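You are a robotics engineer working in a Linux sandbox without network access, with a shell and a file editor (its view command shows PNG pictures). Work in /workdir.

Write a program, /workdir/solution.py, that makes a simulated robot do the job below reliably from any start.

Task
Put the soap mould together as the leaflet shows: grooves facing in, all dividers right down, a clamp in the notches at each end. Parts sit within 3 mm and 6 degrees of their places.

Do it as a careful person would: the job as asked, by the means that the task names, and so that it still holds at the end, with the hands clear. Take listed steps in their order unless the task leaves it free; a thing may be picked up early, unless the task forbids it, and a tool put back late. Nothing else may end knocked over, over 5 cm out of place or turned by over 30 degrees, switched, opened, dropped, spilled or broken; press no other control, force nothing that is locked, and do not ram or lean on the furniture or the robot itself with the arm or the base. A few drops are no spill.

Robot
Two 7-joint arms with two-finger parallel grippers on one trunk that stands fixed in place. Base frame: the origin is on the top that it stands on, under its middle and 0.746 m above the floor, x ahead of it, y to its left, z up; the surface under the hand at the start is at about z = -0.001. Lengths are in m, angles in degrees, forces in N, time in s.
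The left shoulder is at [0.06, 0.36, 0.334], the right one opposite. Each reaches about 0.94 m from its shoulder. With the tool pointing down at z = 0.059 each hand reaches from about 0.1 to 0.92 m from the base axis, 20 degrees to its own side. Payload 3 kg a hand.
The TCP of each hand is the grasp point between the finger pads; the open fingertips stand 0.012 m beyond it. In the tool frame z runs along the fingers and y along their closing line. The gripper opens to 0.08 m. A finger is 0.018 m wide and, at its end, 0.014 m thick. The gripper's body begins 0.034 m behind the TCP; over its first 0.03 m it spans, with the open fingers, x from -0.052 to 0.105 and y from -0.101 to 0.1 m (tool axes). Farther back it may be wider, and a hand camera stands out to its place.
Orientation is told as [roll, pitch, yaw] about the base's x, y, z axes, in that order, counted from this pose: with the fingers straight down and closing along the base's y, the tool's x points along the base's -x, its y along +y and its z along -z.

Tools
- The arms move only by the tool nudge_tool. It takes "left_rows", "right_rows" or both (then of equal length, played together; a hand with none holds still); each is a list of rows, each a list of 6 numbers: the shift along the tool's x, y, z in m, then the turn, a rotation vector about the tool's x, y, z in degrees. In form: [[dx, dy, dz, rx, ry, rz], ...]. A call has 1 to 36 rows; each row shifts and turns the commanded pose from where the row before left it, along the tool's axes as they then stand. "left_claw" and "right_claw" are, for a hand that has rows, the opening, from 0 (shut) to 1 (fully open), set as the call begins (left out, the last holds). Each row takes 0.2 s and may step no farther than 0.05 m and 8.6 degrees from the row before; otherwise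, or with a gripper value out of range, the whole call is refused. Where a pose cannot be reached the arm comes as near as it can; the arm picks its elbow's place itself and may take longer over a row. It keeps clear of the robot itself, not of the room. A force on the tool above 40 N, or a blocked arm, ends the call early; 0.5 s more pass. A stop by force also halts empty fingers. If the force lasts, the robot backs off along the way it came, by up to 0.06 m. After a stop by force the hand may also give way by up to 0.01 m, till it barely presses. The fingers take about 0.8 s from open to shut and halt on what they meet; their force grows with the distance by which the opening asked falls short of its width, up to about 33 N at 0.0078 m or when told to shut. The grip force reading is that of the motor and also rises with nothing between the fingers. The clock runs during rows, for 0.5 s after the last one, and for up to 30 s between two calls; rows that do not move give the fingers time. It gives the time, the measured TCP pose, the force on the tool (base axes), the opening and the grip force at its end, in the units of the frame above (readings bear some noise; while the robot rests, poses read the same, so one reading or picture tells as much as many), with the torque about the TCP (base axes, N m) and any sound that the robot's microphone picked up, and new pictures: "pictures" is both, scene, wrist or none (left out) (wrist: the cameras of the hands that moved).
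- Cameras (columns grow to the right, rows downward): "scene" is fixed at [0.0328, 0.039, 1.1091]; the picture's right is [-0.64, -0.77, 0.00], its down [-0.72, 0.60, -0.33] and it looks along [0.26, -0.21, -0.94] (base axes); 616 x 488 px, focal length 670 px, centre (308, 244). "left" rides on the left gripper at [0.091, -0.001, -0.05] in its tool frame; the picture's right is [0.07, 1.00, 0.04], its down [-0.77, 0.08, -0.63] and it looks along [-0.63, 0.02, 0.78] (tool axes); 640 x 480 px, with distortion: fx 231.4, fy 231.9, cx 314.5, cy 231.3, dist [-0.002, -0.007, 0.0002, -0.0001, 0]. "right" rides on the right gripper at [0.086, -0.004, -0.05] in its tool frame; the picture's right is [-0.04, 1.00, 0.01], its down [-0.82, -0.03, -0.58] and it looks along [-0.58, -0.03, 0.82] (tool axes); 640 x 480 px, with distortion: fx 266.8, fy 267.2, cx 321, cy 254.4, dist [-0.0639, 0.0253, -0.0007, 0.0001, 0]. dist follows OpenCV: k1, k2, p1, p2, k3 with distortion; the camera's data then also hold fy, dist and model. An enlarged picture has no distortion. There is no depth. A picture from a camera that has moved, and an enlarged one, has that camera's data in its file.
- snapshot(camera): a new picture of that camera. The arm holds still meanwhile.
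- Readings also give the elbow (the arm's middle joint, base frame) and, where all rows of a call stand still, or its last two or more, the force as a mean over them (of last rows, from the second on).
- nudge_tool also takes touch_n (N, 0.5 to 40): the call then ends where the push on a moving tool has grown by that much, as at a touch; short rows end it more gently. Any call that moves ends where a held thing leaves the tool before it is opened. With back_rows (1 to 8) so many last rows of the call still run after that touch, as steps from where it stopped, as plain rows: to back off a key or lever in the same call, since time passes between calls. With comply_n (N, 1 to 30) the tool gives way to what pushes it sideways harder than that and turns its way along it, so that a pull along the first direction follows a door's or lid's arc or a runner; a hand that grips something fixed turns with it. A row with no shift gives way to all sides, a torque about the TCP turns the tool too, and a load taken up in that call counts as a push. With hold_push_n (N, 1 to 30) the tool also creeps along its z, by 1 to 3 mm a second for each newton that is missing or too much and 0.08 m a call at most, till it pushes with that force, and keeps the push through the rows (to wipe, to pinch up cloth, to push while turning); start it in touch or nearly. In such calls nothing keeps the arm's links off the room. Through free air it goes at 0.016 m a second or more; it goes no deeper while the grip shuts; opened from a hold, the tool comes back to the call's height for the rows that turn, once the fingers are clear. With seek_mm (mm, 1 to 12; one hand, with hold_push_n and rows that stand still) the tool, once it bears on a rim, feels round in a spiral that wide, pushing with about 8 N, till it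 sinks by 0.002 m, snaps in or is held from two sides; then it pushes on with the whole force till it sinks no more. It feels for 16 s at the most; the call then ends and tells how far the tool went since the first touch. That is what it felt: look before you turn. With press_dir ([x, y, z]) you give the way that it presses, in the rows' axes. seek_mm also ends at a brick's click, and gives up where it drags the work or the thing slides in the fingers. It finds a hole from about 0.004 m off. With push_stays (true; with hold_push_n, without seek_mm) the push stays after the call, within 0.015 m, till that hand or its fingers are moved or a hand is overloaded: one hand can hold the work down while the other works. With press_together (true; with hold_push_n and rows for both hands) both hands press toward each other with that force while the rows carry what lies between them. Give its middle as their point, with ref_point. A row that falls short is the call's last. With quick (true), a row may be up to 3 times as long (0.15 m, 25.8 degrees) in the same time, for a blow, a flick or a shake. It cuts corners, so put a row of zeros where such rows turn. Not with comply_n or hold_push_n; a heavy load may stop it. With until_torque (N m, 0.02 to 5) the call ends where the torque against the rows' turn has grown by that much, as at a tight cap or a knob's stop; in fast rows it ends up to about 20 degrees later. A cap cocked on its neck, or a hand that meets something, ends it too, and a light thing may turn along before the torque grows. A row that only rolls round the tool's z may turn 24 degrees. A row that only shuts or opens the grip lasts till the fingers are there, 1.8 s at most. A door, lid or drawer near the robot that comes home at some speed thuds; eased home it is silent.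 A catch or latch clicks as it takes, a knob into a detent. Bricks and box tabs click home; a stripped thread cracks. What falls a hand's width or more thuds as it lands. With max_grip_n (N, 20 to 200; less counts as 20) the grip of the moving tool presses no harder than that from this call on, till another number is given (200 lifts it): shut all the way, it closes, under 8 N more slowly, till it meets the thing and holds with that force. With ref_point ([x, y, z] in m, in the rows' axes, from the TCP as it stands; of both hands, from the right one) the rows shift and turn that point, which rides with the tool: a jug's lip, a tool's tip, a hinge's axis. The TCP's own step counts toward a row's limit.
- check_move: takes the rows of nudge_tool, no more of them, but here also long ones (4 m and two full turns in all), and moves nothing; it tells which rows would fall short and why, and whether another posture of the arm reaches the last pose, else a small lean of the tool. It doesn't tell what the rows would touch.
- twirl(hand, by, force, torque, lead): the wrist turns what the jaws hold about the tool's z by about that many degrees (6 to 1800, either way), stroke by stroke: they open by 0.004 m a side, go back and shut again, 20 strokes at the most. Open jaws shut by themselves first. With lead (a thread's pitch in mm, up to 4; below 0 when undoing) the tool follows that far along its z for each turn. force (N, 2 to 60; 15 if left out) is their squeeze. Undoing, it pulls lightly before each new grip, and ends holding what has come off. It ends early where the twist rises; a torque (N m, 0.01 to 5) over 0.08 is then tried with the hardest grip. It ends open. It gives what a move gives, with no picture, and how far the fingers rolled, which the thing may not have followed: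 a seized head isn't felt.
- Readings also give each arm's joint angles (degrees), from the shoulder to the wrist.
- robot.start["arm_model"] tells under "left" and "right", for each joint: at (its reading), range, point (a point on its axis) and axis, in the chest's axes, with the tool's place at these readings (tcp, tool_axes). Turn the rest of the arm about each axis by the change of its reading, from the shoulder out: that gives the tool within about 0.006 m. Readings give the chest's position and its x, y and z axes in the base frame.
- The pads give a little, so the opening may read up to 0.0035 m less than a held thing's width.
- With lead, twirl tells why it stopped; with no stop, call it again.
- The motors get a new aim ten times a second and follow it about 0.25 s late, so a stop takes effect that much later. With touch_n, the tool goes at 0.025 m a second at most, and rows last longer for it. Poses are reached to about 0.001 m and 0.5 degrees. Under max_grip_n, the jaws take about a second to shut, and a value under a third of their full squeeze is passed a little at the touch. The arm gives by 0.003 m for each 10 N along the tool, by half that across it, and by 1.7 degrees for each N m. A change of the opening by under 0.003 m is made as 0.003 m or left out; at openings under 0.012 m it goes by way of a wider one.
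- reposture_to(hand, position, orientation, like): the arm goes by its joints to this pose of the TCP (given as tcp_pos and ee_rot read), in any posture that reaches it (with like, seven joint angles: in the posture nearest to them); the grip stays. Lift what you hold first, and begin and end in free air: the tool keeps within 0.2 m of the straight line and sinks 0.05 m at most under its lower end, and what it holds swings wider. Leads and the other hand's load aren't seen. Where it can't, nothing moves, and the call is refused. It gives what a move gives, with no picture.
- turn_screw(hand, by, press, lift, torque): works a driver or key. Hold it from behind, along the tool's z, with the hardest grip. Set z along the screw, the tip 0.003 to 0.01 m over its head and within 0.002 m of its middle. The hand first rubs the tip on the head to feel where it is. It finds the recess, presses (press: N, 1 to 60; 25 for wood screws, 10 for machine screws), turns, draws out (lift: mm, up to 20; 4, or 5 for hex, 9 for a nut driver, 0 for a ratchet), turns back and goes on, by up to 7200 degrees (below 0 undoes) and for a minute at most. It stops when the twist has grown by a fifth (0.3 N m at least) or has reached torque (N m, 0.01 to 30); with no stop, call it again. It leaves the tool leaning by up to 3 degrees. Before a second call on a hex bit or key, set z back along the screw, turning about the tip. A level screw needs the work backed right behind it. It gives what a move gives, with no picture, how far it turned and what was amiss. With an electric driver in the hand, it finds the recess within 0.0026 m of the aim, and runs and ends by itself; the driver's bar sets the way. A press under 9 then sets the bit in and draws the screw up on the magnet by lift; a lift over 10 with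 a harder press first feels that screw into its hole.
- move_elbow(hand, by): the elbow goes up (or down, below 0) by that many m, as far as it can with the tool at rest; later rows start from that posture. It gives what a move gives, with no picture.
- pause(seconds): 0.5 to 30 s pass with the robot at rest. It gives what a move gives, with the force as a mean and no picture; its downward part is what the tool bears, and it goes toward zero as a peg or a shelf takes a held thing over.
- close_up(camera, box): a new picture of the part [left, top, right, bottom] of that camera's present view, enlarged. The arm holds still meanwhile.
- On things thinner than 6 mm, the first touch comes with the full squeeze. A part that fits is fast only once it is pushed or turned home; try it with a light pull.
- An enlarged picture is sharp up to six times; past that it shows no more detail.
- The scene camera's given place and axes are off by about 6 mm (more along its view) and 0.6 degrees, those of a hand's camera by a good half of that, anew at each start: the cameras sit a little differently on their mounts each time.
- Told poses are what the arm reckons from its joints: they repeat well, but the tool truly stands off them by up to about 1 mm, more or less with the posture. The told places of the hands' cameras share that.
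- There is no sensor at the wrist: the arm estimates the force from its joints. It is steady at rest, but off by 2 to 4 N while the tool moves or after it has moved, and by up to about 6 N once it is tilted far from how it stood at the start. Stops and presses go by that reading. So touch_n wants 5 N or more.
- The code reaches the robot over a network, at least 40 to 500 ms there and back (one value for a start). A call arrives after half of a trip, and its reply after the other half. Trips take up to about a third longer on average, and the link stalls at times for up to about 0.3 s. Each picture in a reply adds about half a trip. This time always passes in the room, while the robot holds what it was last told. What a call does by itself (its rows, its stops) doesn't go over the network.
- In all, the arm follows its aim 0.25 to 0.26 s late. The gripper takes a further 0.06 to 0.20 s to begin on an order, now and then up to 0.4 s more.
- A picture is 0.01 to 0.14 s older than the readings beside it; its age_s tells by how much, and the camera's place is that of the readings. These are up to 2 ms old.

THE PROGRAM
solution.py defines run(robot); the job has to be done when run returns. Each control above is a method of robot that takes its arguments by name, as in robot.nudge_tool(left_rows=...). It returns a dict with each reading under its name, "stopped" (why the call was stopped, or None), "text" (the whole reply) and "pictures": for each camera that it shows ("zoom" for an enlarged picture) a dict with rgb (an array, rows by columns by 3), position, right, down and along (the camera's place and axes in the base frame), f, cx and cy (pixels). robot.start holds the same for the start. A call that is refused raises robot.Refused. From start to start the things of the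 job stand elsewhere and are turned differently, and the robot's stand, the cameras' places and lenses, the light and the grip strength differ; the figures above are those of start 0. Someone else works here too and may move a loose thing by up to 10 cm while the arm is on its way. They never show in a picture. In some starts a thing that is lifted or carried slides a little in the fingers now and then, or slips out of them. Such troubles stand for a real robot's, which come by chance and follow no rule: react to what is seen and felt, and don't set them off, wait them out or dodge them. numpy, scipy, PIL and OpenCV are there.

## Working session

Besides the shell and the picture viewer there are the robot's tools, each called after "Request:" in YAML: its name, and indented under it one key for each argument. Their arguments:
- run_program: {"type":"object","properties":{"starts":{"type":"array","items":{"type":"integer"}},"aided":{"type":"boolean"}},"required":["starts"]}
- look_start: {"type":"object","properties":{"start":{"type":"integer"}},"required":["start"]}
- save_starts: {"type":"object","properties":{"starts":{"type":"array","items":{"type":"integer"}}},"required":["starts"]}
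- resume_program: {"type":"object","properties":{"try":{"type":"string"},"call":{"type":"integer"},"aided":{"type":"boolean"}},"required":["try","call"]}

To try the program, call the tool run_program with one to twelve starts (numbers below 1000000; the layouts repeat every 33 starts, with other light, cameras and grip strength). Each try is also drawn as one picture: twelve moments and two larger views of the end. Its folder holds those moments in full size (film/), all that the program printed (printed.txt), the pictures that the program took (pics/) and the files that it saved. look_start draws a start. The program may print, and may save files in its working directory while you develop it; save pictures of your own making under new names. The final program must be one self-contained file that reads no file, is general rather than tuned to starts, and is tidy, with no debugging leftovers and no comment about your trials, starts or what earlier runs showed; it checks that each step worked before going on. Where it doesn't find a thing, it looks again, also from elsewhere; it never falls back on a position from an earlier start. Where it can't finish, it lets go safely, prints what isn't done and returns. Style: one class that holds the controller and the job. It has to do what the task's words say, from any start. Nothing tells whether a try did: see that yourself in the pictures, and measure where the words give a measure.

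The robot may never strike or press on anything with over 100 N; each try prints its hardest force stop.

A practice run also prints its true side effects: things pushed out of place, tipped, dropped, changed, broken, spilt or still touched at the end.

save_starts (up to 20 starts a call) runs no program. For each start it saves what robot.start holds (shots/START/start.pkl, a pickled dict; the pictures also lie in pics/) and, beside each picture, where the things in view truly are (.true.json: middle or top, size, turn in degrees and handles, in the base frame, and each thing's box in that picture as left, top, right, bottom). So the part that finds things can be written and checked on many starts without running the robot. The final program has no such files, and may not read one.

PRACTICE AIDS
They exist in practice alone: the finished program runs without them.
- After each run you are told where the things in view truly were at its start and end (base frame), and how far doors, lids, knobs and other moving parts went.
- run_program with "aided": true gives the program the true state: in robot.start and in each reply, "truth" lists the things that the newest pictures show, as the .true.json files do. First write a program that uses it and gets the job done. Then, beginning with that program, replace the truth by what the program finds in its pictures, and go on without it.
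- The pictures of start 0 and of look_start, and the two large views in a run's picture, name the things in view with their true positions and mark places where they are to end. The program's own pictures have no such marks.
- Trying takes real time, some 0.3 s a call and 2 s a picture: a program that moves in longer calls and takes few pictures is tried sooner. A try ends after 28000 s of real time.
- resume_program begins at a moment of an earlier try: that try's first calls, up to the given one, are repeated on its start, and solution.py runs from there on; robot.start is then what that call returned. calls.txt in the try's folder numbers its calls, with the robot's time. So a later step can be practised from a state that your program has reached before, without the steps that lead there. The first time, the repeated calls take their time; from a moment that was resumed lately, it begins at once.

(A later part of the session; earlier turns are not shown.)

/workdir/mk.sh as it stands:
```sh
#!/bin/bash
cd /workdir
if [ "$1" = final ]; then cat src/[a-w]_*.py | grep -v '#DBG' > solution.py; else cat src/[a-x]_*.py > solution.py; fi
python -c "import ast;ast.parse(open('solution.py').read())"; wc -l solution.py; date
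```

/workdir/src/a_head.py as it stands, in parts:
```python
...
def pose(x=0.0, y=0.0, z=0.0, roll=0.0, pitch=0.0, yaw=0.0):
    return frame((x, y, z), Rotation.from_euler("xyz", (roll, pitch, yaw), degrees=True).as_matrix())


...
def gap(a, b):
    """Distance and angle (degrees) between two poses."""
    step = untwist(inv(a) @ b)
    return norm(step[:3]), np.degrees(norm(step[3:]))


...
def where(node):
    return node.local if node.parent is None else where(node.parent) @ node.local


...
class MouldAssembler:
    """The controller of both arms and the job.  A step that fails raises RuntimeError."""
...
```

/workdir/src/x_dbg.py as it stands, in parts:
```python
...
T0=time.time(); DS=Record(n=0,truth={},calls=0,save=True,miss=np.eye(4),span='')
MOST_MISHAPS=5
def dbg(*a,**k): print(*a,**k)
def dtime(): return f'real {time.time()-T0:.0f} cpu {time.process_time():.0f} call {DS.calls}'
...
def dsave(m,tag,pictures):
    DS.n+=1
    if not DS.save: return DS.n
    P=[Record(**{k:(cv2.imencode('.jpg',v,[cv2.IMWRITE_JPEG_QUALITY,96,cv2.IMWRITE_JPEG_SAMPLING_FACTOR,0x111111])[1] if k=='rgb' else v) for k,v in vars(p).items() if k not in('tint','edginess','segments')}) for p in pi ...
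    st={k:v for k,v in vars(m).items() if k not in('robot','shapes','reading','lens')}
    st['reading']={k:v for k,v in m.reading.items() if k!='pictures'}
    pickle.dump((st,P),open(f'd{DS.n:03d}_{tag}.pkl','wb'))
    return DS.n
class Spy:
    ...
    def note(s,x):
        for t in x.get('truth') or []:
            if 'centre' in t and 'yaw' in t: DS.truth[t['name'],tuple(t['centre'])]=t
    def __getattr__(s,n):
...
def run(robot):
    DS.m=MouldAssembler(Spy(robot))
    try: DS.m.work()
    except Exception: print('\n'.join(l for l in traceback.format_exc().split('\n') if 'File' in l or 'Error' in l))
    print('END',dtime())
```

Request:
run_program:
  starts: [2,5,20,0]
  aided: true

```text
start 2: the program ran to its end; ended at 729 s after 540 calls; force stops 0; side effects: none; picture: runs/016_start2/film.png
truly, at the start (base frame, m): soap mould base middle [0.329, -0.147, 0.017], turned -75.0 degrees; long wall middle [0.276, 0.145, 0.032], turned 103.0 degrees; end wall middle [0.358, -0.328, 0.028], turned 13.0 degrees; mould clamp middle [0.428, -0.508, 0.021], turned 98.0 degrees; long wall middle [0.228, 0.134, 0.032], turned -77.0 degrees; end wall middle [0.367, -0.366, 0.028], turned -167.0 degrees; mould clamp middle [0.375, -0.602, 0.01], turned 66.0 degrees; long divider middle [0.331, 0.148, 0.032], turned -77.0 degrees; cross divider middle [0.375, -0.401, 0.032], turned 13.0 degrees; cross divider middle [0.383, -0.435, 0.032], turned 13.0 degrees; cross divider middle [0.392, -0.469, 0.032], turned 13.0 degrees; mould leaflet middle [0.572, -0.093, 0.129], turned -77.0 degrees; carboy pump middle [0.968, -0.051, 0.259], slid to -0.0 (shut 0.0, open 0.03); mould parts board middle [0.345, -0.147, 0.008], turned -77.0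 degrees
truly, at the end (base frame, m): soap mould base middle [0.329, -0.147, 0.017], turned -75.0 degrees; long wall middle [0.392, -0.129, 0.043], turned 105.0 degrees; end wall middle [0.353, -0.237, 0.047], turned 15.0 degrees; mould clamp middle [0.358, -0.256, 0.06], turned 105.0 degrees; long wall middle [0.266, -0.163, 0.043], turned -75.0 degrees; end wall middle [0.305, -0.055, 0.047], turned -165.0 degrees; mould clamp middle [0.3, -0.035, 0.06], turned 105.0 degrees; long divider middle [0.329, -0.146, 0.052], turned 105.0 degrees; cross divider middle [0.341, -0.19, 0.052], turned 15.0 degrees; cross divider middle [0.329, -0.146, 0.052], turned 15.0 degrees; cross divider middle [0.318, -0.102, 0.052], turned 15.0 degrees
truly, parts that move: carboy pump slides from 0 (shut) to 30 (open) mm: -0 at the start, -0 to -0 on the way, -0 at the end
2 83 inhand [0.2 0.0 -3.2 | -0.2 -0.1 0.2] miss [0.1 0.0 0.2 | -0.1 -0.1 -0.0] F [] 
SEAT True [[-0.3, 0.2, -0.3], [-0.3, 0.4, 0.0]]
FETCH clamp right 4.1 clock 638.8 real 911 cpu 74 call 477
grasp 63 right clamp 0.81 42.0 [0.9 -0.4 0.0 | -1.1 -0.1 0.0] grip [-21.3 0.0 19.0 | 0.0 -10.0 0.0]
  width 0.015 0.0155 24.8 [0.6 0.2 -0.2 | -0.0 -0.1 -0.2] [-0.1, -1.1, 1.3]
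   m 64 84 0 86 77 0 74 82 66 0 0 79 inhand [-0.2 -0.3 0.6 | -1.0 -0.1 -0.3] miss [0.2 -0.1 -0.1 | -0.1 0.0 -0.0] F [[-1.2, -1.1, 2.0]] 
   m 65 86 0 87 79 0 75 68 76 0 0 78 inhand [-0.0 0.0 0.0 | 0.1 0.0 0.1] miss [-1.0 0.1 0.1 | 0.3 -0.1 0.0] F [[0.9, 0.6, 1.5]] 
over 0 [[0.3, 0.1, 0.5], [0.3, -0.3, 0.4]] ([131.3, -0.1, 0.4], [-0.2, 0.1, 7.5])
   m 66 81 0 86 85 0 66 69 85 0 0 79 inhand [0.2 -0.1 -0.3 | 0.1 -0.1 -0.0] miss [0.9 -0.2 -0.1 | -0.1 -0.1 0.2] F [[-1.1, -1.0, 0.0]] 
IN   0 0 [[-0.2, 0.1, -3.9], [-0.2, -0.3, -3.7]] ([130.8, -0.3, 0.3], [-0.4, 0.0, 7.5])
   m 67 81 0 86 86 0 67 73 85 0 0 80 inhand [0.1 0.0 -0.0 | 0.0 -0.0 0.0] miss [-0.4 0.7 0.1 | -0.1 -0.1 -0.3] F [[-0.8, 0.0, -0.5]] 
over 1 [[0.2, 0.2, -0.1], [0.1, 1.1, 0.4]] ([130.8, -0.3, 0.3], [-0.6, 0.0, 7.5])
   m 68 78 0 88 89 0 75 78 81 0 0 80 inhand [-0.3 0.0 0.1 | -0.2 0.0 0.0] miss [-0.1 -0.3 -0.5 | 0.3 0.2 0.1] F [[-2.2, -0.3, 2.1]] 
IN   1 0 [[0.1, -0.3, -2.8], [0.1, -0.5, -3.3]] ([130.6, -0.4, 0.2], [-0.4, 0.0, 7.7])
   m 69 81 0 86 87 0 79 89 80 0 0 82 inhand [-0.3 -0.6 -3.0 | 0.4 -0.3 0.3] miss [0.0 0.1 0.4 | -0.0 -0.1 -0.0] F [] 
SEAT True [[-0.5, -1.0, -0.2], [-0.5, -0.9, 0.2]]
!! REFUSED reposture_to it found no way there; nothing moved
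    right [26.0, -19.0, 1.0, 168.0, -12.0, 34.0, -63.0] -> [96.0, -95.0, -76.0, 172.0, -80.0, 95.0, 61.0] other [-1.0, -36.0, -34.0, 146.0, -21.0, 66.0, -21.0] [ 0.277 -0.194  0.186] [152. 148. 131.  92.  64.  49.  50.  61.]
update 70 6 base:68/348 clamp:87/199 end wa:82/148 long d:85/258 end wa:85/156 long w:76/362 cross :88/158 long w:75/366 cross :91/156 cross :90/155 clamp:80/201
base None; leaflet None; clamp [-0.2 -1.1 -0.1 | -0.1 -0.2 0.3]; end wall [0.9 0.6 -0.3 | -0.6 0.2 -0.1]; long divider [0.8 -1.0 0.0 | 0.1 -0.1 -0.1]; end wall [-0.7 -0.4 -0.1 | 0.3 -0.3 0.1]; long wall [0.7 -0.5 -0.5 | 0.5 -0.1 0.1]; cross divider [0.9 0.7 -0.1 | -0.2 0.2 0.1]; long wall [-0.5 0.3 0.1 | -0.2 0.1 0.1]; cross divider [1.0 0.2 -0.1 | -0.3 0.2 0.1]; cross divider [-0.8 0.1 -0.1 | 0.3 -0.2 0.1]; clamp [-0.8 -0.8 -0.5 | 1.3 -0.2 0.1]; The mould is put together.
END real 1001 cpu 78 call 540

start 5: the program ran to its end; ended at 676 s after 548 calls; force stops 0; side effects: none; picture: runs/016_start5/film.png
truly, at the start (base frame, m): soap mould base middle [0.305, -0.091, 0.013], turned -6.0 degrees; long wall middle [0.284, 0.179, 0.029], turned 103.0 degrees; end wall middle [0.36, -0.292, 0.025], turned 13.0 degrees; mould clamp middle [0.346, -0.505, 0.013], turned 97.0 degrees; long wall middle [0.237, 0.168, 0.029], turned -77.0 degrees; end wall middle [0.368, -0.33, 0.025], turned -167.0 degrees; mould clamp middle [0.406, -0.609, 0.007], turned -102.0 degrees; long divider middle [0.339, 0.182, 0.03], turned -77.0 degrees; cross divider middle [0.376, -0.365, 0.03], turned 13.0 degrees; cross divider middle [0.384, -0.399, 0.03], turned 13.0 degrees; cross divider middle [0.391, -0.432, 0.03], turned 13.0 degrees; mould leaflet middle [0.575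, -0.061, 0.127], turned -77.0 degrees; mould parts board middle [0.349, -0.112, 0.005], turned -77.0 degrees
truly, at the end (base frame, m): soap mould base middle [0.305, -0.091, 0.013], turned -6.0 degrees; long wall middle [0.312, -0.026, 0.039], turned 174.0 degrees; end wall middle [0.398, -0.1, 0.044], turned 84.0 degrees; mould clamp middle [0.192, -0.079, 0.054], turned 174.0 degrees; long wall middle [0.298, -0.155, 0.039], turned -6.0 degrees; end wall middle [0.211, -0.081, 0.042], turned -96.0 degrees; mould clamp middle [0.418, -0.102, 0.057], turned 174.0 degrees; long divider middle [0.305, -0.091, 0.048], turned -6.0 degrees; cross divider middle [0.304, -0.091, 0.048], turned 84.0 degrees; cross divider middle [0.259, -0.086, 0.047], turned 84.0 degrees; cross divider middle [0.349, -0.095, 0.048], turned -96.0 degrees
.0154 35.5 [-0.7 -0.3 -0.2 | 0.3 -0.1 -0.4] [0.9, -1.2, 0.0]
HANDOVER clamp right [[39.0, -5.0, -10.0, 144.0, 117.0, 85.0, -129.0], [18.0, -35.0, -6.0, 148.0, 80.0, 68.0, 85.0]] real 805 cpu 80 call 481
grasp 64 left clamp 0.73 77.0 [-1.1 -0.2 0.1 | -0.2 0.0 0.0] grip [-21.2 0.0 17.9 | 0.0 0.0 0.0]
  width 0.0148 0.0154 36.4 [-0.0 0.4 0.0 | -0.2 -0.0 0.1] [-2.0, 0.7, 2.2]
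!! REFUSED reposture_to it found no way there; nothing moved
    left [24.0, -27.0, 2.0, 144.0, 91.0, 58.0, 80.0] -> [52.0, 19.0, -1.0, 124.0, 0.0, 37.0, -45.0] other [-1.0, -36.0, -34.0, 146.0, -21.0, 66.0, -21.0] [ 0.419 -0.082  0.142] [287. 301. 310. 332. 329. 292. 246. 208.]
   m 65 86 91 0 72 0 81 69 0 0 87 75 inhand [0.2 -0.1 0.3 | -0.3 -0.0 0.1] miss [-0.5 -0.6 0.5 | 0.2 0.0 0.1] F [[-3.4, 0.6, 0.7]] 
   m 66 75 90 0 73 0 86 74 0 0 85 78 inhand [-0.0 -0.1 0.0 | -0.3 0.0 -0.1] miss [0.0 0.4 -0.5 | -0.4 -0.2 0.1] F [[-2.6, 0.2, 0.8]] 
over 0 [[-0.2, 0.7, 0.3], [-0.2, 0.3, 0.9]] ([130.9, -0.5, -0.2], [0.1, 0.1, 7.6])
   m 67 76 90 0 63 0 90 77 0 0 85 76 inhand [-0.1 0.1 -0.1 | 0.7 -0.0 0.0] miss [0.1 -0.2 0.4 | 0.3 0.2 -0.4] F [[-0.5, -0.4, 1.8]] 
IN   0 0 [[0.3, -0.5, -3.6], [0.3, 0.4, -4.1]] ([130.1, -0.5, -0.1], [-0.4, 0.1, 7.7])
   m 68 76 90 0 64 0 90 76 0 0 85 78 inhand [-0.0 0.0 0.0 | 0.2 0.0 0.0] miss [-0.0 -0.4 -0.3 | 0.0 0.0 0.2] F [[-0.5, -1.3, 2.2]] 
over 1 [[0.0, -0.1, 0.4], [0.0, -0.7, 0.3]] ([130.0, -0.4, -0.1], [-0.4, 0.1, 7.8])
   m 69 74 90 0 67 0 88 69 0 94 84 78 inhand [0.1 0.0 0.1 | 0.1 0.1 -0.0] miss [0.1 0.6 -1.0 | -0.2 -0.0 -0.1] F [[-0.9, -0.6, 0.8]] 
IN   1 0 [[0.1, 0.6, -2.8], [0.1, 0.8, -3.1]] ([130.3, -0.4, -0.1], [-0.4, 0.0, 7.9])
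   m 70 71 90 0 74 0 93 76 0 95 86 75 inhand [-0.0 0.2 -2.9 | 0.8 -0.1 0.1] miss [-0.1 0.0 -0.0 | 0.0 0.0 0.0] F [] 
SEAT True [[-0.4, 1.2, -0.0], [-0.4, 1.2, -0.1]]
update 71 6 base:54/403 end wa:82/150 clamp:84/214 long w:66/356 end wa:91/156 long d:79/256 long w:71/314 cross :89/159 cross :88/162 cross :86/154 clamp:75/172
base None; leaflet None; end wall [-0.6 -0.4 -1.1 | -0.8 -0.7 -0.2]; clamp [0.1 -0.0 -1.1 | 0.8 -0.8 0.0]; long wall [-0.5 0.1 -0.5 | -0.1 0.1 0.1]; end wall [0.5 -0.2 -1.1 | -0.5 0.6 -0.1]; long divider [0.0 -0.5 -1.1 | 0.6 -0.0 -0.1]; long wall [0.4 0.1 -2.1 | 0.9 -0.0 0.1]; cross divider [-0.6 -0.3 -0.8 | 0.1 -0.7 -0.1]; cross divider [-0.6 0.1 -0.7 | 0.1 -0.7 -0.1]; cross divider [0.4 -0.5 -0.7 | 0.1 0.8 -0.1]; clamp [0.3 1.3 -1.2 | 2.2 0.8 -0.1]; The mould is put together.
END real 913 cpu 84 call 548

start 20: the program ran to its end; ended at 611 s after 546 calls; force stops 0; side effects: none; picture: runs/016_start20/film.png
truly, at the start (base frame, m): soap mould base middle [0.3, -0.026, 0.015], turned -75.0 degrees; long wall middle [0.276, 0.277, 0.03], turned 100.0 degrees; end wall middle [0.329, -0.208, 0.026], turned 10.0 degrees; mould clamp middle [0.319, -0.433, 0.014], turned -107.0 degrees; long wall middle [0.228, 0.268, 0.03], turned -80.0 degrees; end wall middle [0.336, -0.247, 0.026], turned -170.0 degrees; mould clamp middle [0.382, -0.519, 0.009], turned 82.0 degrees; long divider middle [0.34, 0.278, 0.031], turned -81.0 degrees; cross divider middle [0.342, -0.283, 0.031], turned 10.0 degrees; cross divider middle [0.348, -0.318, 0.031], turned 10.0 degrees; cross divider middle [0.354, -0.353, 0.031], turned 10.0 degrees; mould leaflet middle [0.556, 0.015, 0.127], turned -80.0 degrees; mould parts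 board middle [0.328, -0.024, 0.006], turned -80.0 degrees; carboy pump middle [0.946, 0.039, 0.257], slid to -0.0 (shut 0.0, open 0.03)
truly, at the end (base frame, m): soap mould base middle [0.3, -0.026, 0.015], turned -75.0 degrees; long wall middle [0.364, -0.01, 0.042], turned 105.0 degrees; end wall middle [0.324, -0.119, 0.046], turned 15.0 degrees; mould clamp middle [0.27, 0.086, 0.059], turned -75.0 degrees; long wall middle [0.236, -0.044, 0.042], turned -75.0 degrees; end wall middle [0.274, 0.066, 0.046], turned -165.0 degrees; mould clamp middle [0.33, -0.139, 0.059], turned 105.0 degrees; long divider middle [0.3, -0.027, 0.051], turned -75.0 degrees; cross divider middle [0.287, 0.018, 0.051], turned 15.0 degrees; cross divider middle [0.299, -0.026, 0.051], turned 15.0 degrees; cross divider middle [0.311, -0.071, 0.051], turned -165.0 degrees
truly, parts that move: carboy pump slides from 0 (shut) to 30 (open) mm: -0 at the start, -0 to -0 on the way, -0 at the end
.5, -0.1, 7.8])
   m 61 65 86 0 84 85 0 79 0 82 82 inhand [-0.0 -0.0 0.0 | -0.2 0.0 -0.0] miss [-0.7 -0.4 -0.4 | 0.0 0.1 0.1] F [[-0.1, -1.9, -0.3]] stopped in row 13
IN   1 0 [[0.6, -0.2, -3.3], [0.6, -0.4, -3.4]] ([132.7, -0.9, 0.4], [-0.5, -0.2, 7.9])
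   m 62 66 89 0 85 72 0 80 0 86 80 inhand [-0.1 0.7 -2.7 | -0.1 -0.3 0.1] miss [0.1 -0.1 0.3 | 0.0 -0.0 0.0] F [] 
SEAT True [[0.1, 0.8, -0.4], [0.1, -0.2, 0.2]]
FETCH clamp right 5.7 clock 532.1 real 737 cpu 70 call 482
grasp 63 right clamp 0.84 42.0 [-1.4 -0.1 -0.5 | 0.8 0.2 0.1] grip [43.2 0.0 19.6 | 31.3 0.0 177.3]
  width 0.0151 0.0157 25.0 [0.1 -0.6 -0.1 | 0.3 0.0 0.1] [0.3, -1.3, -0.2]
   m 64 49 85 84 80 86 69 87 64 88 89 80 inhand [0.8 0.0 0.6 | -0.2 -0.3 0.0] miss [0.3 -0.3 -0.4 | 0.2 -0.2 -0.1] F [[-0.5, -1.6, -1.2]] 
   m 65 46 0 74 82 0 61 81 70 71 0 79 inhand [-0.2 0.0 -0.0 | -0.1 0.1 0.0] miss [-0.8 -0.9 -0.5 | 0.1 0.2 -0.1] F [[0.9, -1.1, -1.7]] 
over 0 [[-0.3, 1.0, 0.3], [-0.3, 1.3, 0.9]] ([133.5, -0.8, 0.1], [0.3, -0.2, 7.7])
   m 66 46 0 88 83 0 70 82 65 0 0 82 inhand [-0.1 0.0 -0.1 | 0.0 -0.0 -0.0] miss [0.6 -0.1 0.3 | -0.2 -0.4 0.4] F [[0.3, -1.0, -1.0]] 
IN   0 0 [[0.7, 0.3, -2.8], [0.7, -0.5, -4.0]] ([132.4, -0.8, 0.1], [-0.1, -0.1, 7.8])
   m 67 48 0 90 82 0 67 74 62 0 0 84 inhand [-0.2 -0.0 -0.1 | 0.1 0.0 0.0] miss [-0.7 0.2 0.1 | 0.2 0.3 -0.4] F [[0.3, -0.8, -0.5]] 
over 1 [[-0.6, -0.6, -0.9], [-0.6, 0.2, 0.2]] ([132.8, -0.8, 0.1], [-0.0, -0.1, 7.9])
   m 68 45 0 96 87 0 71 48 72 0 0 86 inhand [0.2 -0.0 0.0 | -0.1 -0.0 -0.0] miss [0.4 -0.1 -0.7 | -0.0 -0.1 0.3] F [[-0.6, -1.6, 1.8]] 
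IN   1 0 [[0.3, 0.6, -2.6], [0.3, -0.2, -3.0]] ([132.8, -0.8, 0.1], [0.1, -0.1, 7.9])
   m 69 52 0 96 84 0 77 81 76 0 0 83 inhand [0.3 -0.3 -4.0 | -0.1 0.0 0.4] miss [0.1 -0.1 -0.0 | 0.0 -0.0 0.0] F [] 
SEAT True [[0.7, 0.0, 0.4], [0.7, -0.5, -0.1]]
update 70 6 base:58/402 clamp:80/198 end wa:85/152 end wa:87/171 long d:80/280 clamp:80/211 long w:76/370 cross :89/172 long w:76/337 cross :90/168 cross :90/162
base None; leaflet None; clamp [0.0 0.2 0.4 | 0.3 0.2 0.2]; end wall [0.1 -0.1 -0.1 | -0.3 0.3 0.0]; end wall [0.5 -0.3 0.4 | -0.1 -0.4 0.1]; long divider [-0.2 -0.3 0.4 | 0.0 -0.1 0.2]; clamp [-0.2 1.1 -0.1 | 1.7 -0.3 -0.0]; long wall [-0.2 -0.4 -0.3 | 0.1 -0.0 0.1]; cross divider [-0.4 -0.3 0.4 | 0.1 0.2 -0.0]; long wall [0.3 0.2 0.4 | -0.2 0.1 0.1]; cross divider [0.3 -0.1 0.3 | -0.2 -0.2 0.1]; cross divider [-0.1 0.4 0.2 | 0.0 0.2 -0.1]; The mould is put together.
END real 833 cpu 76 call 546

start 0: the program ran to its end; ended at 699 s after 544 calls; force stops 0; side effects: none; picture: runs/016_start0/film.png
truly, at the start (base frame, m): soap mould base middle [0.3, -0.083, 0.019], turned 0.0 degrees; long wall middle [0.347, 0.216, 0.035], turned 87.0 degrees; end wall middle [0.29, -0.265, 0.031], turned -3.0 degrees; mould clamp middle [0.264, -0.463, 0.024], turned 103.0 degrees; long wall middle [0.299, 0.219, 0.035], turned -93.0 degrees; end wall middle [0.287, -0.304, 0.031], turned 177.0 degrees; mould clamp middle [0.232, -0.551, 0.018], turned -64.0 degrees; long divider middle [0.402, 0.203, 0.036], turned -93.0 degrees; cross divider middle [0.285, -0.34, 0.036], turned -3.0 degrees; cross divider middle [0.283, -0.375, 0.036], turned -3.0 degrees; cross divider middle [0.281, -0.41, 0.036], turned -3.0 degrees; mould leaflet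 middle [0.561, -0.1, 0.132], turned -93.0 degrees; carboy pump middle [0.936, -0.172, 0.261], slid to -0.0 (shut 0.0, open 0.03); mould parts board middle [0.33, -0.086, 0.011], turned -93.0 degrees
truly, at the end (base frame, m): soap mould base middle [0.3, -0.083, 0.019], turned 0.0 degrees; long wall middle [0.3, -0.149, 0.045], turned 0.0 degrees; end wall middle [0.205, -0.082, 0.048], turned -90.0 degrees; mould clamp middle [0.185, -0.083, 0.061], turned 180.0 degrees; long wall middle [0.3, -0.017, 0.045], turned -180.0 degrees; end wall middle [0.396, -0.082, 0.05], turned 90.0 degrees; mould clamp middle [0.415, -0.083, 0.063], turned 0.0 degrees; long divider middle [0.3, -0.082, 0.054], turned 0.0 degrees; cross divider middle [0.254, -0.082, 0.054], turned -90.0 degrees; cross divider middle [0.346, -0.082, 0.054], turned 90.0 degrees; cross divider middle [0.3, -0.082, 0.054], turned 90.0 degrees
truly, parts that move: carboy pump slides from 0 (shut) to 30 (open) mm: -0 at the start, -0 to -0 on the way, -0 at the end
0.1], [-0.1, 0.7, 7.6])
   m 61 68 63 77 88 85 92 0 0 85 79 inhand [0.1 -0.0 0.0 | -0.2 -0.1 -0.0] miss [-0.5 0.3 -0.1 | -0.1 -0.4 -0.1] F [[-1.9, 1.7, 2.5]] 
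IN   1 0 [[0.7, 0.0, -3.7], [0.7, 1.0, -2.4]] ([131.3, 0.1, -0.3], [-0.2, 0.4, 7.5])
   m 62 69 72 82 86 90 89 0 0 84 86 inhand [-0.6 -0.4 -4.8 | -0.3 0.6 -0.5] miss [-0.5 -0.4 -0.2 | 0.0 -0.0 0.0] F [] 
SEAT True [[-0.2, 0.6, -0.2], [-0.2, 0.2, -0.6]]
FETCH clamp right 13.9 clock 601.3 real 857 cpu 73 call 477
grasp 63 right clamp 0.82 36.0 [0.0 -0.3 -0.3 | 0.8 0.5 0.0] grip [-43.0 0.0 19.6 | -31.3 -0.0 177.3]
  width 0.015 0.0156 32.8 [0.7 0.1 0.4 | 0.0 0.4 0.0] [-2.3, 1.0, 1.6]
   m 64 80 78 79 0 0 96 91 92 78 0 81 inhand [-0.1 0.4 0.9 | -0.6 -0.7 0.2] miss [-0.6 0.1 0.2 | 0.1 -0.1 0.1] F [[-3.2, 0.8, 1.7]] 
   m 65 73 80 79 0 0 95 90 93 75 0 89 inhand [0.2 0.0 0.1 | -0.2 0.1 -0.1] miss [-0.1 -0.2 -0.5 | 0.1 0.1 -0.3] F [[-2.3, 2.1, 0.9]] 
over 0 [[-0.1, 0.1, 0.1], [-0.1, 0.6, -0.0]] ([132.3, -0.2, -0.3], [-0.3, 0.4, 7.7])
   m 66 67 79 79 0 0 95 91 91 68 0 86 inhand [0.0 0.0 -0.2 | -0.1 0.2 -0.1] miss [-0.1 0.1 -0.2 | -0.2 -0.1 0.0] F [[-3.6, 1.6, 0.6]] 
IN   0 0 [[-0.2, -0.2, -3.7], [-0.2, -0.8, -4.1]] ([131.7, -0.2, -0.2], [-0.4, 0.4, 7.7])
   m 67 69 80 81 0 0 95 90 91 69 0 87 inhand [0.0 0.0 -0.3 | -0.0 0.3 0.0] miss [-0.0 -0.6 -0.5 | -0.0 0.1 0.2] F [[-3.9, 2.3, -0.7]] 
over 1 [[0.2, 0.9, 0.4], [0.2, 0.1, -0.1]] ([131.7, -0.2, -0.1], [-0.4, 0.4, 7.6])
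   m 68 73 77 72 0 0 95 73 87 72 0 85 inhand [-0.1 -0.0 -0.0 | -0.2 -0.0 0.0] miss [0.4 0.3 0.3 | -0.2 -0.0 -0.2] F [[-2.4, 0.8, 1.0]] 
IN   1 0 [[0.4, -0.2, -3.6], [0.4, 0.1, -3.6]] ([131.7, -0.0, 0.1], [-0.3, 0.3, 7.6])
   m 69 75 74 72 0 0 95 89 91 81 0 89 inhand [-0.3 0.0 -3.3 | 1.0 0.1 0.2] miss [-0.2 0.0 0.2 | -0.1 0.1 -0.0] F [] 
SEAT True [[-0.2, 0.0, -0.3], [-0.2, 1.0, -0.5]]
update 70 6 base:54/382 clamp:80/187 long w:76/384 long w:72/344 cross :93/164 end wa:92/168 cross :93/160 end wa:88/146 cross :92/148 long d:82/275 clamp:82/239
base None; leaflet None; clamp [-0.0 0.5 -1.6 | 0.7 0.2 0.3]; long wall [0.4 -0.2 -1.6 | -0.1 0.1 0.2]; long wall [-0.4 -0.2 -0.9 | -0.4 -0.1 0.2]; cross divider [-0.2 1.1 -1.0 | -0.0 0.3 -0.1]; end wall [-0.0 0.5 -1.1 | -0.6 0.3 -0.1]; cross divider [-0.4 0.7 -1.1 | 0.1 0.2 -0.1]; end wall [0.8 -1.1 -1.3 | -0.7 -0.4 0.1]; cross divider [0.6 -0.3 -1.1 | -0.8 -0.3 0.0]; long divider [0.8 0.1 -1.2 | -0.4 0.1 -0.0]; clamp [0.3 0.6 -1.0 | -0.5 0.3 0.0]; The mould is put together.
END real 955 cpu 78 call 544
```

View /workdir/runs/016_start5/film.png

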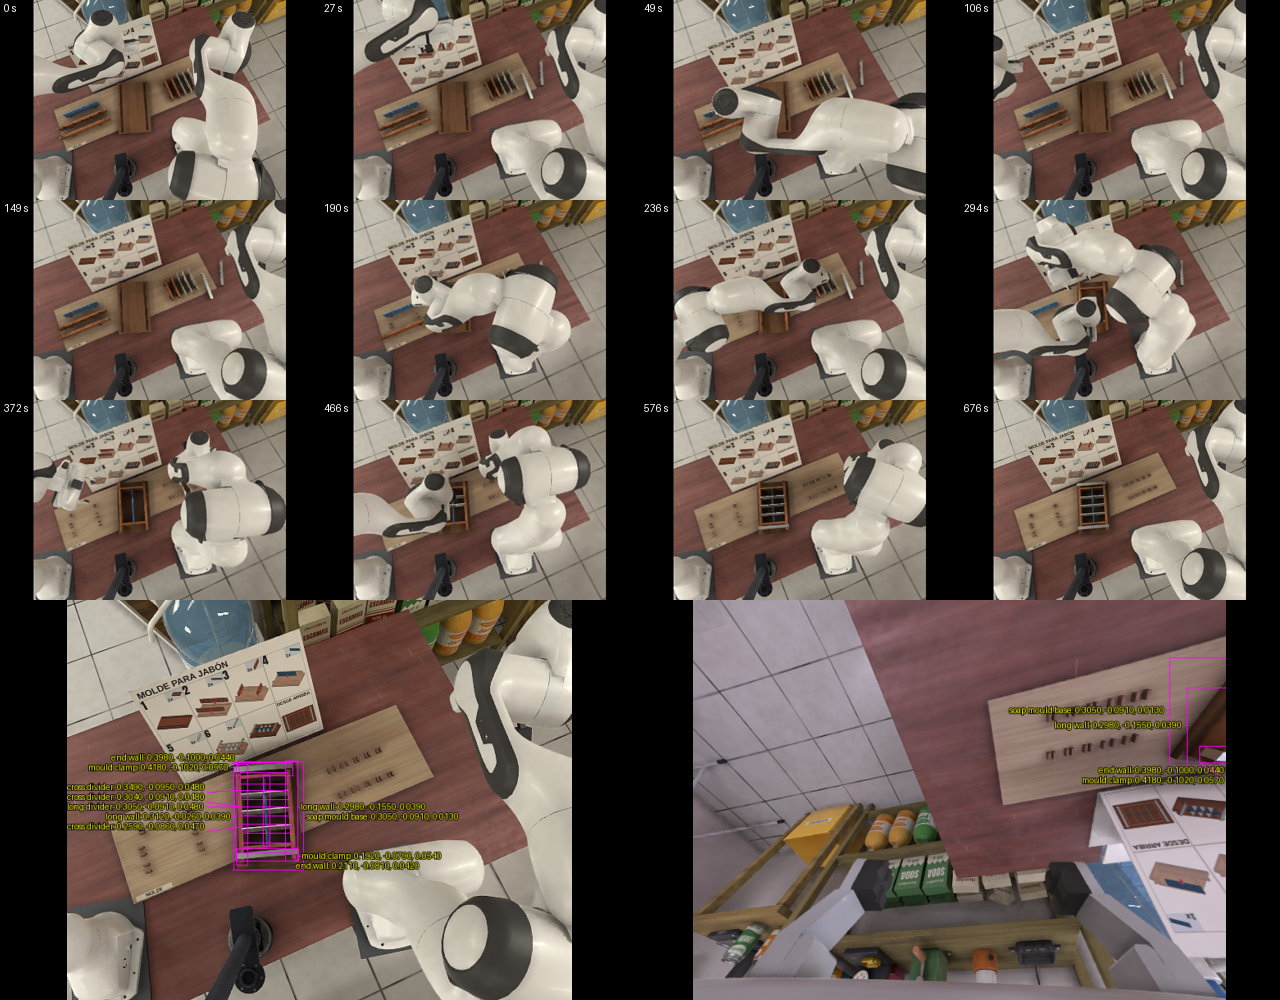

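```bash
cd /workdir && cat > dev/sum.py <<'EOF'
import sys,glob,re
for d in sorted(glob.glob(f'/workdir/runs/{sys.argv[1]}*')):
    L=open(d+'/printed.txt').read().split('\n');o=[]
    for l in L:
        if l.startswith('FETCH'): w=l.split(' clock')[0].split();o.append('|'+w[1][0]+w[-3][0]+':'+w[-2][0])
        elif l.startswith('IN'): o.append('i' if l.split()[1]=='0' else 'j')
        elif l.startswith('DOWN'): o.append('d')
        elif l.startswith('PRESS'): o.append(' PRESS ')
        elif l.startswith('HANDOVER'): o.append(' HAND ')
        elif l.startswith('!! REF'): o.append('R')
        elif l.startswith('!!'): o.append(' <'+l[3:110]+'> ')
        elif l.startswith(('Mishap','Not done','END')) or 'Error' in l: o.append(' ['+l+'] ')
        elif l.startswith('update'): o.append('U')
    print(d.split('/')[-1],''.join(o))
EOF
python dev/sum.py 016; grep -h -A1 REFUSED runs/016*/printed.txt | grep -v "REFUSED\|--" | cut -c1-260
```

```text
016_start0 |lw:rid|lw:rid|ew:lid|ew:lid|ld:lid|cd:lijd|cd:lijd|cd:rijd|cc:rij|cc:rijU [END real 955 cpu 78 call 544] 
016_start2 |lw:rid|lw:rRid|ew:lid|ew:lid|ld:lid|cd:rijd|cd:rijd|cd:rijd|cc:rij|cc:rijRU [END real 1001 cpu 78 call 540] 
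016_start20 |lw:rid|lw:rid|ew:lid|ew:lid|ld:rid|cd:lijd|cd:lijd|cd:lijd|cc:rij|cc:rijU [END real 833 cpu 76 call 546] 
016_start5 |lw:rid|lw:rid|ew:lid|ew:lid|ld:rid|cd:rijd|cd:lijd|cd:rijd|cc:rij|cc:r HAND RijU [END real 913 cpu 84 call 548] 
    right [62.0, -7.0, -7.0, 152.0, -29.0, 10.0, -21.0] -> [58.0, 7.0, -31.0, 151.0, -147.0, -24.0, 72.0] other [-1.0, -36.0, -34.0, 146.0, -21.0, 66.0, -21.0] [ 0.265 -0.164  0.119] [191. 201. 206. 211. 224. 200. 154. 106.]
    right [26.0, -19.0, 1.0, 168.0, -12.0, 34.0, -63.0] -> [96.0, -95.0, -76.0, 172.0, -80.0, 95.0, 61.0] other [-1.0, -36.0, -34.0, 146.0, -21.0, 66.0, -21.0] [ 0.277 -0.194  0.186] [152. 148. 131.  92.  64.  49.  50.  61.]
    left [24.0, -27.0, 2.0, 144.0, 91.0, 58.0, 80.0] -> [52.0, 19.0, -1.0, 124.0, 0.0, 37.0, -45.0] other [-1.0, -36.0, -34.0, 146.0, -21.0, 66.0, -21.0] [ 0.419 -0.082  0.142] [287. 301. 310. 332. 329. 292. 246. 208.]
```

```bash
cd /workdir && ls runs/016_start5 | grep -v pkl; du -sh runs; df -h /workdir | tail -1; python - <<'EOF'
p='src/x_dbg.py';s=open(p).read()
s=s.replace("def dbg(*a,**k): print(*a,**k)","""import builtins
DS.file=None;DS.recent=[]
def dbg(*a,**k): builtins.print(*a,**k,file=DS.file,flush=True)
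print=dbg
def dcheck():
    T={}
    for L in DS.recent[-6:]:
        for t in L: T[t['name'],tuple(np.round(t['centre'],2))]=t
    b=[t for t in T.values() if t['name']=='soap mould base'][-1];m=DS.m
    R=where(m.base)[:3,:3];B=pose(*b['centre'],yaw=b['yaw']);B=min((B,B@pose(yaw=180)),key=lambda X:gap(X,where(m.base))[1])
    B[:3,:3]=R;out=[]
    for s in m.seats:
        W=B@s.ways[0];N={'clamp':'mould clamp'}.get(s.kind,s.kind);c=[t for t in T.values() if t['name']==N]
        if not c: out.append((99,99));continue
        t=min(c,key=lambda t:norm(t['centre']-W[:3,3]));a=t['yaw']+90*(s.kind=='clamp')-np.degrees(np.arctan2(W[1,0],W[0,0]));P=360/len(s.ways)
        out.append((norm(t['centre']-W[:3,3])*1e3,max(t['tilt'],abs((a+P/2)%P-P/2))))
    out=np.array(out);return f"{'OK' if (out<[2.5,4]).all() else 'BAD '+str(out.round().tolist())} {out.max(0).round(1)}\"""")
s=s.replace("        for t in x.get('truth') or []:\n","        if x.get('truth') and x.get('pictures'): DS.recent.append([t for t in x['truth'] if 'centre' in t and 'yaw' in t])\n        for t in x.get('truth') or []:\n")
s=s.replace("    pickle.dump((st,P)","    st['truth']=DS.recent[-len(P):]\n    pickle.dump((st,P)")
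s=s.replace("    DS.m=MouldAssembler(Spy(robot))","    DS.file=open('dbg.txt','w')\n    DS.m=MouldAssembler(Spy(robot))")
s=s.replace("    print('END',dtime())","    print('END',dtime(),dcheck() if DS.recent else '')")
s=s.replace("MOST_MISHAPS=5","MOST_MISHAPS=8")
open(p,'w').write(s)
p='dev/sum.py';s=open(p).read();s=s.replace("/printed.txt","/dbg.txt");open(p,'w').write(s)
EOF
./mk.sh
```

```text
calls.txt
film
film.png
pics
printed.txt
solution.py
1.2G	runs
/dev/vda        252G  2.8G   79G   4% /
1475 solution.py
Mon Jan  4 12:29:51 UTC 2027
```

Request:
run_program:
  starts: [46,39,60,49,42,51,34,55,41,45,61,63]
  aided: true

```text
start 46: the program ran to its end; ended at 839 s after 487 calls; force stops 0; side effects: none; picture: runs/017_start46/film.png
truly, at the start (base frame, m): soap mould base middle [0.266, 0.016, 0.009], turned -5.0 degrees; long wall middle [0.339, 0.232, 0.024], turned 82.0 degrees; end wall middle [0.247, -0.217, 0.02], turned -8.0 degrees; mould clamp middle [0.222, -0.405, 0.014], turned 98.0 degrees; long wall middle [0.294, 0.238, 0.024], turned -98.0 degrees; end wall middle [0.241, -0.253, 0.02], turned 172.0 degrees; mould clamp middle [0.214, -0.509, 0.009], turned 131.0 degrees; long divider middle [0.39, 0.215, 0.025], turned -98.0 degrees; cross divider middle [0.237, -0.288, 0.025], turned -8.0 degrees; cross divider middle [0.232, -0.32, 0.025], turned -8.0 degrees; cross divider middle [0.227, -0.353, 0.025], turned -8.0 degrees; mould leaflet middle [0.528, -0.087, 0.124], turned -99.0 degrees; carboy pump middle [0.911, -0.187, 0.253], slid to -0.0 (shut 0.0, open 0.03); mould parts board middle [0.298, -0.052, 0.002], turned -98.0 degrees
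truly, at the end (base frame, m): soap mould base middle [0.266, 0.016, 0.009], turned -5.0 degrees; long wall middle [0.272, 0.078, 0.034], turned 175.0 degrees; end wall middle [0.355, 0.009, 0.039], turned 85.0 degrees; mould clamp middle [0.222, -0.405, 0.014], turned 98.0 degrees; long wall middle [0.261, -0.046, 0.034], turned -5.0 degrees; end wall middle [0.176, 0.024, 0.037], turned -95.0 degrees; mould clamp middle [0.214, -0.509, 0.009], turned 131.0 degrees; long divider middle [0.413, 0.212, 0.009], turned -98.0 degrees; cross divider middle [0.237, -0.287, 0.025], turned -8.0 degrees; cross divider middle [0.232, -0.32, 0.025], turned -8.0 degrees; cross divider middle [0.227, -0.353, 0.025], turned -8.0 degrees; lantern button middle [0.714, -0.704, 0.156], slid to -0.0 (shut 0.0, open 0.005); rechargeable lantern middle [0.768, -0.713, 0.223], turned -100.0 degrees
truly, parts that move: carboy pump slides from 0 (shut) to 30 (open) mm: -0 at the start, -0 to -0 on the way, -0 at the end; lantern button slides from 0 (shut) to 5 (open) mm: -0 at the start, -0 to -0 on the way, -0 at the end

start 39: the simulator could not run this start; take another

start 60: the simulator could not run this start; take another

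start 49: the simulator could not run this start; take another

start 42: the program ran to its end; ended at 994 s after 632 calls; force stops 0; side effects: none; picture: runs/017_start42/film.png
truly, at the start (base frame, m): soap mould base middle [0.278, -0.093, 0.013], turned -37.0 degrees; long wall middle [0.361, 0.189, 0.028], turned 80.0 degrees; end wall middle [0.251, -0.29, 0.024], turned -10.0 degrees; mould clamp middle [0.231, -0.481, 0.017], turned -109.0 degrees; long wall middle [0.313, 0.197, 0.028], turned -100.0 degrees; end wall middle [0.244, -0.329, 0.024], turned 170.0 degrees; mould clamp middle [0.165, -0.554, 0.012], turned -35.0 degrees; long divider middle [0.415, 0.17, 0.029], turned -100.0 degrees; cross divider middle [0.238, -0.365, 0.029], turned -10.0 degrees; cross divider middle [0.232, -0.4, 0.029], turned -10.0 degrees; cross divider middle [0.227, -0.435, 0.029], turned -10.0 degrees; mould leaflet middle [0.539, -0.152, 0.125], turned -100.0 degrees; mould parts board middle [0.311, -0.114, 0.004], turned -100.0 degrees
truly, at the end (base frame, m): soap mould base middle [0.278, -0.093, 0.013], turned -37.0 degrees; long wall middle [0.237, -0.147, 0.04], turned -37.0 degrees; end wall middle [0.355, -0.152, 0.044], turned 53.0 degrees; mould clamp middle [0.186, -0.022, 0.057], turned -37.0 degrees; long wall middle [0.319, -0.04, 0.04], turned 143.0 degrees; end wall middle [0.202, -0.035, 0.044], turned -127.0 degrees; mould clamp middle [0.371, -0.165, 0.057], turned 143.0 degrees; long divider middle [0.278, -0.093, 0.049], turned -37.0 degrees; cross divider middle [0.315, -0.122, 0.049], turned 53.0 degrees; cross divider middle [0.241, -0.065, 0.049], turned 53.0 degrees; cross divider middle [0.279, -0.093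, 0.049], turned 53.0 degrees; lantern button middle [0.711, -0.721, 0.156], slid to -0.0 (shut 0.0, open 0.005); rechargeable lantern middle [0.763, -0.733, 0.222], turned -102.0 degrees
truly, parts that move: lantern button slides from 0 (shut) to 5 (open) mm: -0 at the start, -0 to -0 on the way, -0 at the end; carboy pump slides from 0 (shut) to 30 (open) mm: -0 at the start, -0 to -0 on the way, -0 at the end

start 51: the simulator could not run this start; take another

start 34: the simulator could not run this start; take another

start 55: the simulator could not run this start; take another

start 41: the simulator could not run this start; take another

start 45: the program ran to its end; ended at 669 s after 362 calls; force stops 2, the hardest at 45 N; side effects: sm board hangs over the edge; picture: runs/017_start45/film.png
truly, at the start (base frame, m): soap mould base middle [0.301, 0.094, 0.013], turned -91.0 degrees; long wall middle [0.336, 0.378, 0.027], turned 96.0 degrees; end wall middle [0.287, -0.078, 0.023], turned -1.0 degrees; mould clamp middle [0.308, -0.252, 0.016], turned 97.0 degrees; long wall middle [0.28, 0.382, 0.027], turned -91.0 degrees; end wall middle [0.286, -0.115, 0.023], turned -2.0 degrees; mould clamp middle [0.239, -0.345, 0.006], turned -131.0 degrees; long divider middle [0.376, 0.371, 0.028], turned -91.0 degrees; cross divider middle [0.286, -0.15, 0.028], turned -1.0 degrees; cross divider middle [0.301, -0.177, 0.027], turned -4.0 degrees; cross divider middle [0.284, -0.217, 0.028], turned -1.0 degrees; mould leaflet middle [0.551, 0.087, 0.126], turned -91.0 degrees; carboy pump middle [0.952, 0.014, 0.255], slid to -0.0 (shut 0.0, open 0.03)
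truly, at the end (base frame, m): soap mould base middle [0.57, -0.17, 0.012], turned -33.0 degrees; long wall middle [0.535, -0.223, 0.037], turned -33.0 degrees; end wall middle [0.678, -0.275, 0.021], turned 54.0 degrees; mould clamp middle [0.68, -0.476, 0.005], turned 9.0 degrees; long wall middle [0.289, -0.069, 0.016], turned -56.0 degrees; end wall middle [0.71, -0.296, 0.021], turned 54.0 degrees; mould clamp middle [0.525, -0.467, 0.001], turned 47.0 degrees; long divider middle [0.45, 0.073, 0.002], turned -11.0 degrees; cross divider middle [0.731, -0.324, 0.026], turned 54.0 degrees; cross divider middle [0.791, -0.312, 0.013], turned 53.0 degrees; cross divider middle [0.782, -0.374, 0.025], turned 54.0 degrees
truly, parts that move: carboy pump slides from 0 (shut) to 30 (open) mm: -0 at the start, -0 to -0 on the way, -0 at the end; emergency lamp crank turns from 0 (shut) to 360 (open) degrees: 0 at the start, 0 to 0 on the way, 0 at the end

start 61: the simulator could not run this start; take another

start 63: the simulator could not run this start; take another
```

```bash
cd /workdir; ls -d runs/017*; free -g; python dev/sum.py 017_start4; dmesg 2>/dev/null | tail -5
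```

```text
runs/017_start34
runs/017_start39
runs/017_start41
runs/017_start42
runs/017_start45
runs/017_start46
runs/017_start49
runs/017_start51
runs/017_start55
runs/017_start60
runs/017_start61
runs/017_start63
               total        used        free      shared  buff/cache   available
Mem:               3           0           3           0           0           3
Swap:              0           0           0
017_start41 
017_start42 |lw:rid|lw:lid|ew:lid|ew:lid|ld:lid|cd:rR <291 nudge_tool None | ['left hand out of reach, approached as far as the arm can: row 12 (row 12: the arm w> R <293 nudge_tool None | ['left hand out of reach, approached as far as the arm can: row 1 (row 1: the arm wou> R <295 nudge_tool None | ['left hand out of reach, approached as far as the arm can: row 1 (row 1: the arm wou>  [Mishap: the left hand finds no place to watch from] UR <323 nudge_tool None | ['left hand out of reach, approached as far as the arm can: row 5 (row 5: the arm wou> R <326 nudge_tool None | ['left hand out of reach, approached as far as the arm can: row 5 (row 5: the arm wou> R <329 nudge_tool None | ['left hand out of reach, approached as far as the arm can: row 4 (row 4: the arm wou> R <332 nudge_tool None | ['left hand out of reach, approached as far as the arm can: row 3 (row 3: the arm wou>  [Mishap: the left hand finds no place to watch from] Uijd|cd:rRijd|cd:rR <469 nudge_tool None | ['left hand out of reach, approached as far as the arm can: row 9 (row 9: the arm wou> R <472 nudge_tool None | ['left hand out of reach, approached as far as the arm can: row 2 (row 2: the arm wou> ijd|cc:rij|cc:rijRU [END real 2834 cpu 200 call 632 OK [1.3 0.3]] 
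017_start45 |lw:r <87 reposture_to stopped (right hand): the force on the tool passed its limit at 45 N (the readings are from>  <89 reposture_to stopped (right hand): the force on the tool passed its limit at 40 N (the readings are from>  <90 reposture_to stopped (right hand): the arm was blocked (hand on something outside); the commanded pose i>  <92 reposture_to stopped (right hand): the arm was blocked (hand on something outside); the commanded pose i>  [Mishap: the long wall has slipped out of the fingers] UU|lw:r [Mishap: the long wall is not where it was] RUU|lw:l HAND id [Mishap: no hand can take a long wall] UU|lw:l [Mishap: the long wall can't be brought to its place as it is held] U [Mishap: the long wall can't be brought to its place as it is held] U [Mishap: the long wall can't be brought to its place as it is held] U [Mishap: the long wall can't be brought to its place as it is held] U [Mishap: the long wall can't be brought to its place as it is held]  [END real 2051 cpu 205 call 362 BAD [[126.0, 180.0], [1.0, 0.0], [67.0, 3.0], [241.0, 177.0], [274.0, 84.0], [181.0, 8.0], [224.0, 8.0], [267.0, 8.0], [251.0, 90.0], [364.0, 90.0]] [363.8 179.8]] 
017_start46 |lw:rid|lw:rid|ew:lid|ew:rid|ld:l <248 nudge_tool stopped in row 3 (left hand): the held thing left the tool; the commanded pose is now the me>  [Mishap: the long divider has slipped out of the fingers] UU|ld:l [Mishap: the fingers missed the long divider] UU|ld:l [Mishap: the fingers missed the long divider] UU|ld:l [Mishap: the fingers missed the long divider] UU|ld:l [Mishap: the fingers missed the long divider] UU|ld:l [Mishap: the fingers missed the long divider] UU|ld:l [Mishap: the fingers missed the long divider] UU|ld:l [Mishap: the fingers missed the long divider]  [END real 2131 cpu 184 call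 487 BAD [[1.0, 1.0], [1.0, 1.0], [0.0, 1.0], [1.0, 1.0], [247.0, 106.0], [308.0, 87.0], [305.0, 87.0], [308.0, 87.0], [437.0, 77.0], [440.0, 77.0]] [440.4 106. ]] 
017_start49 
```

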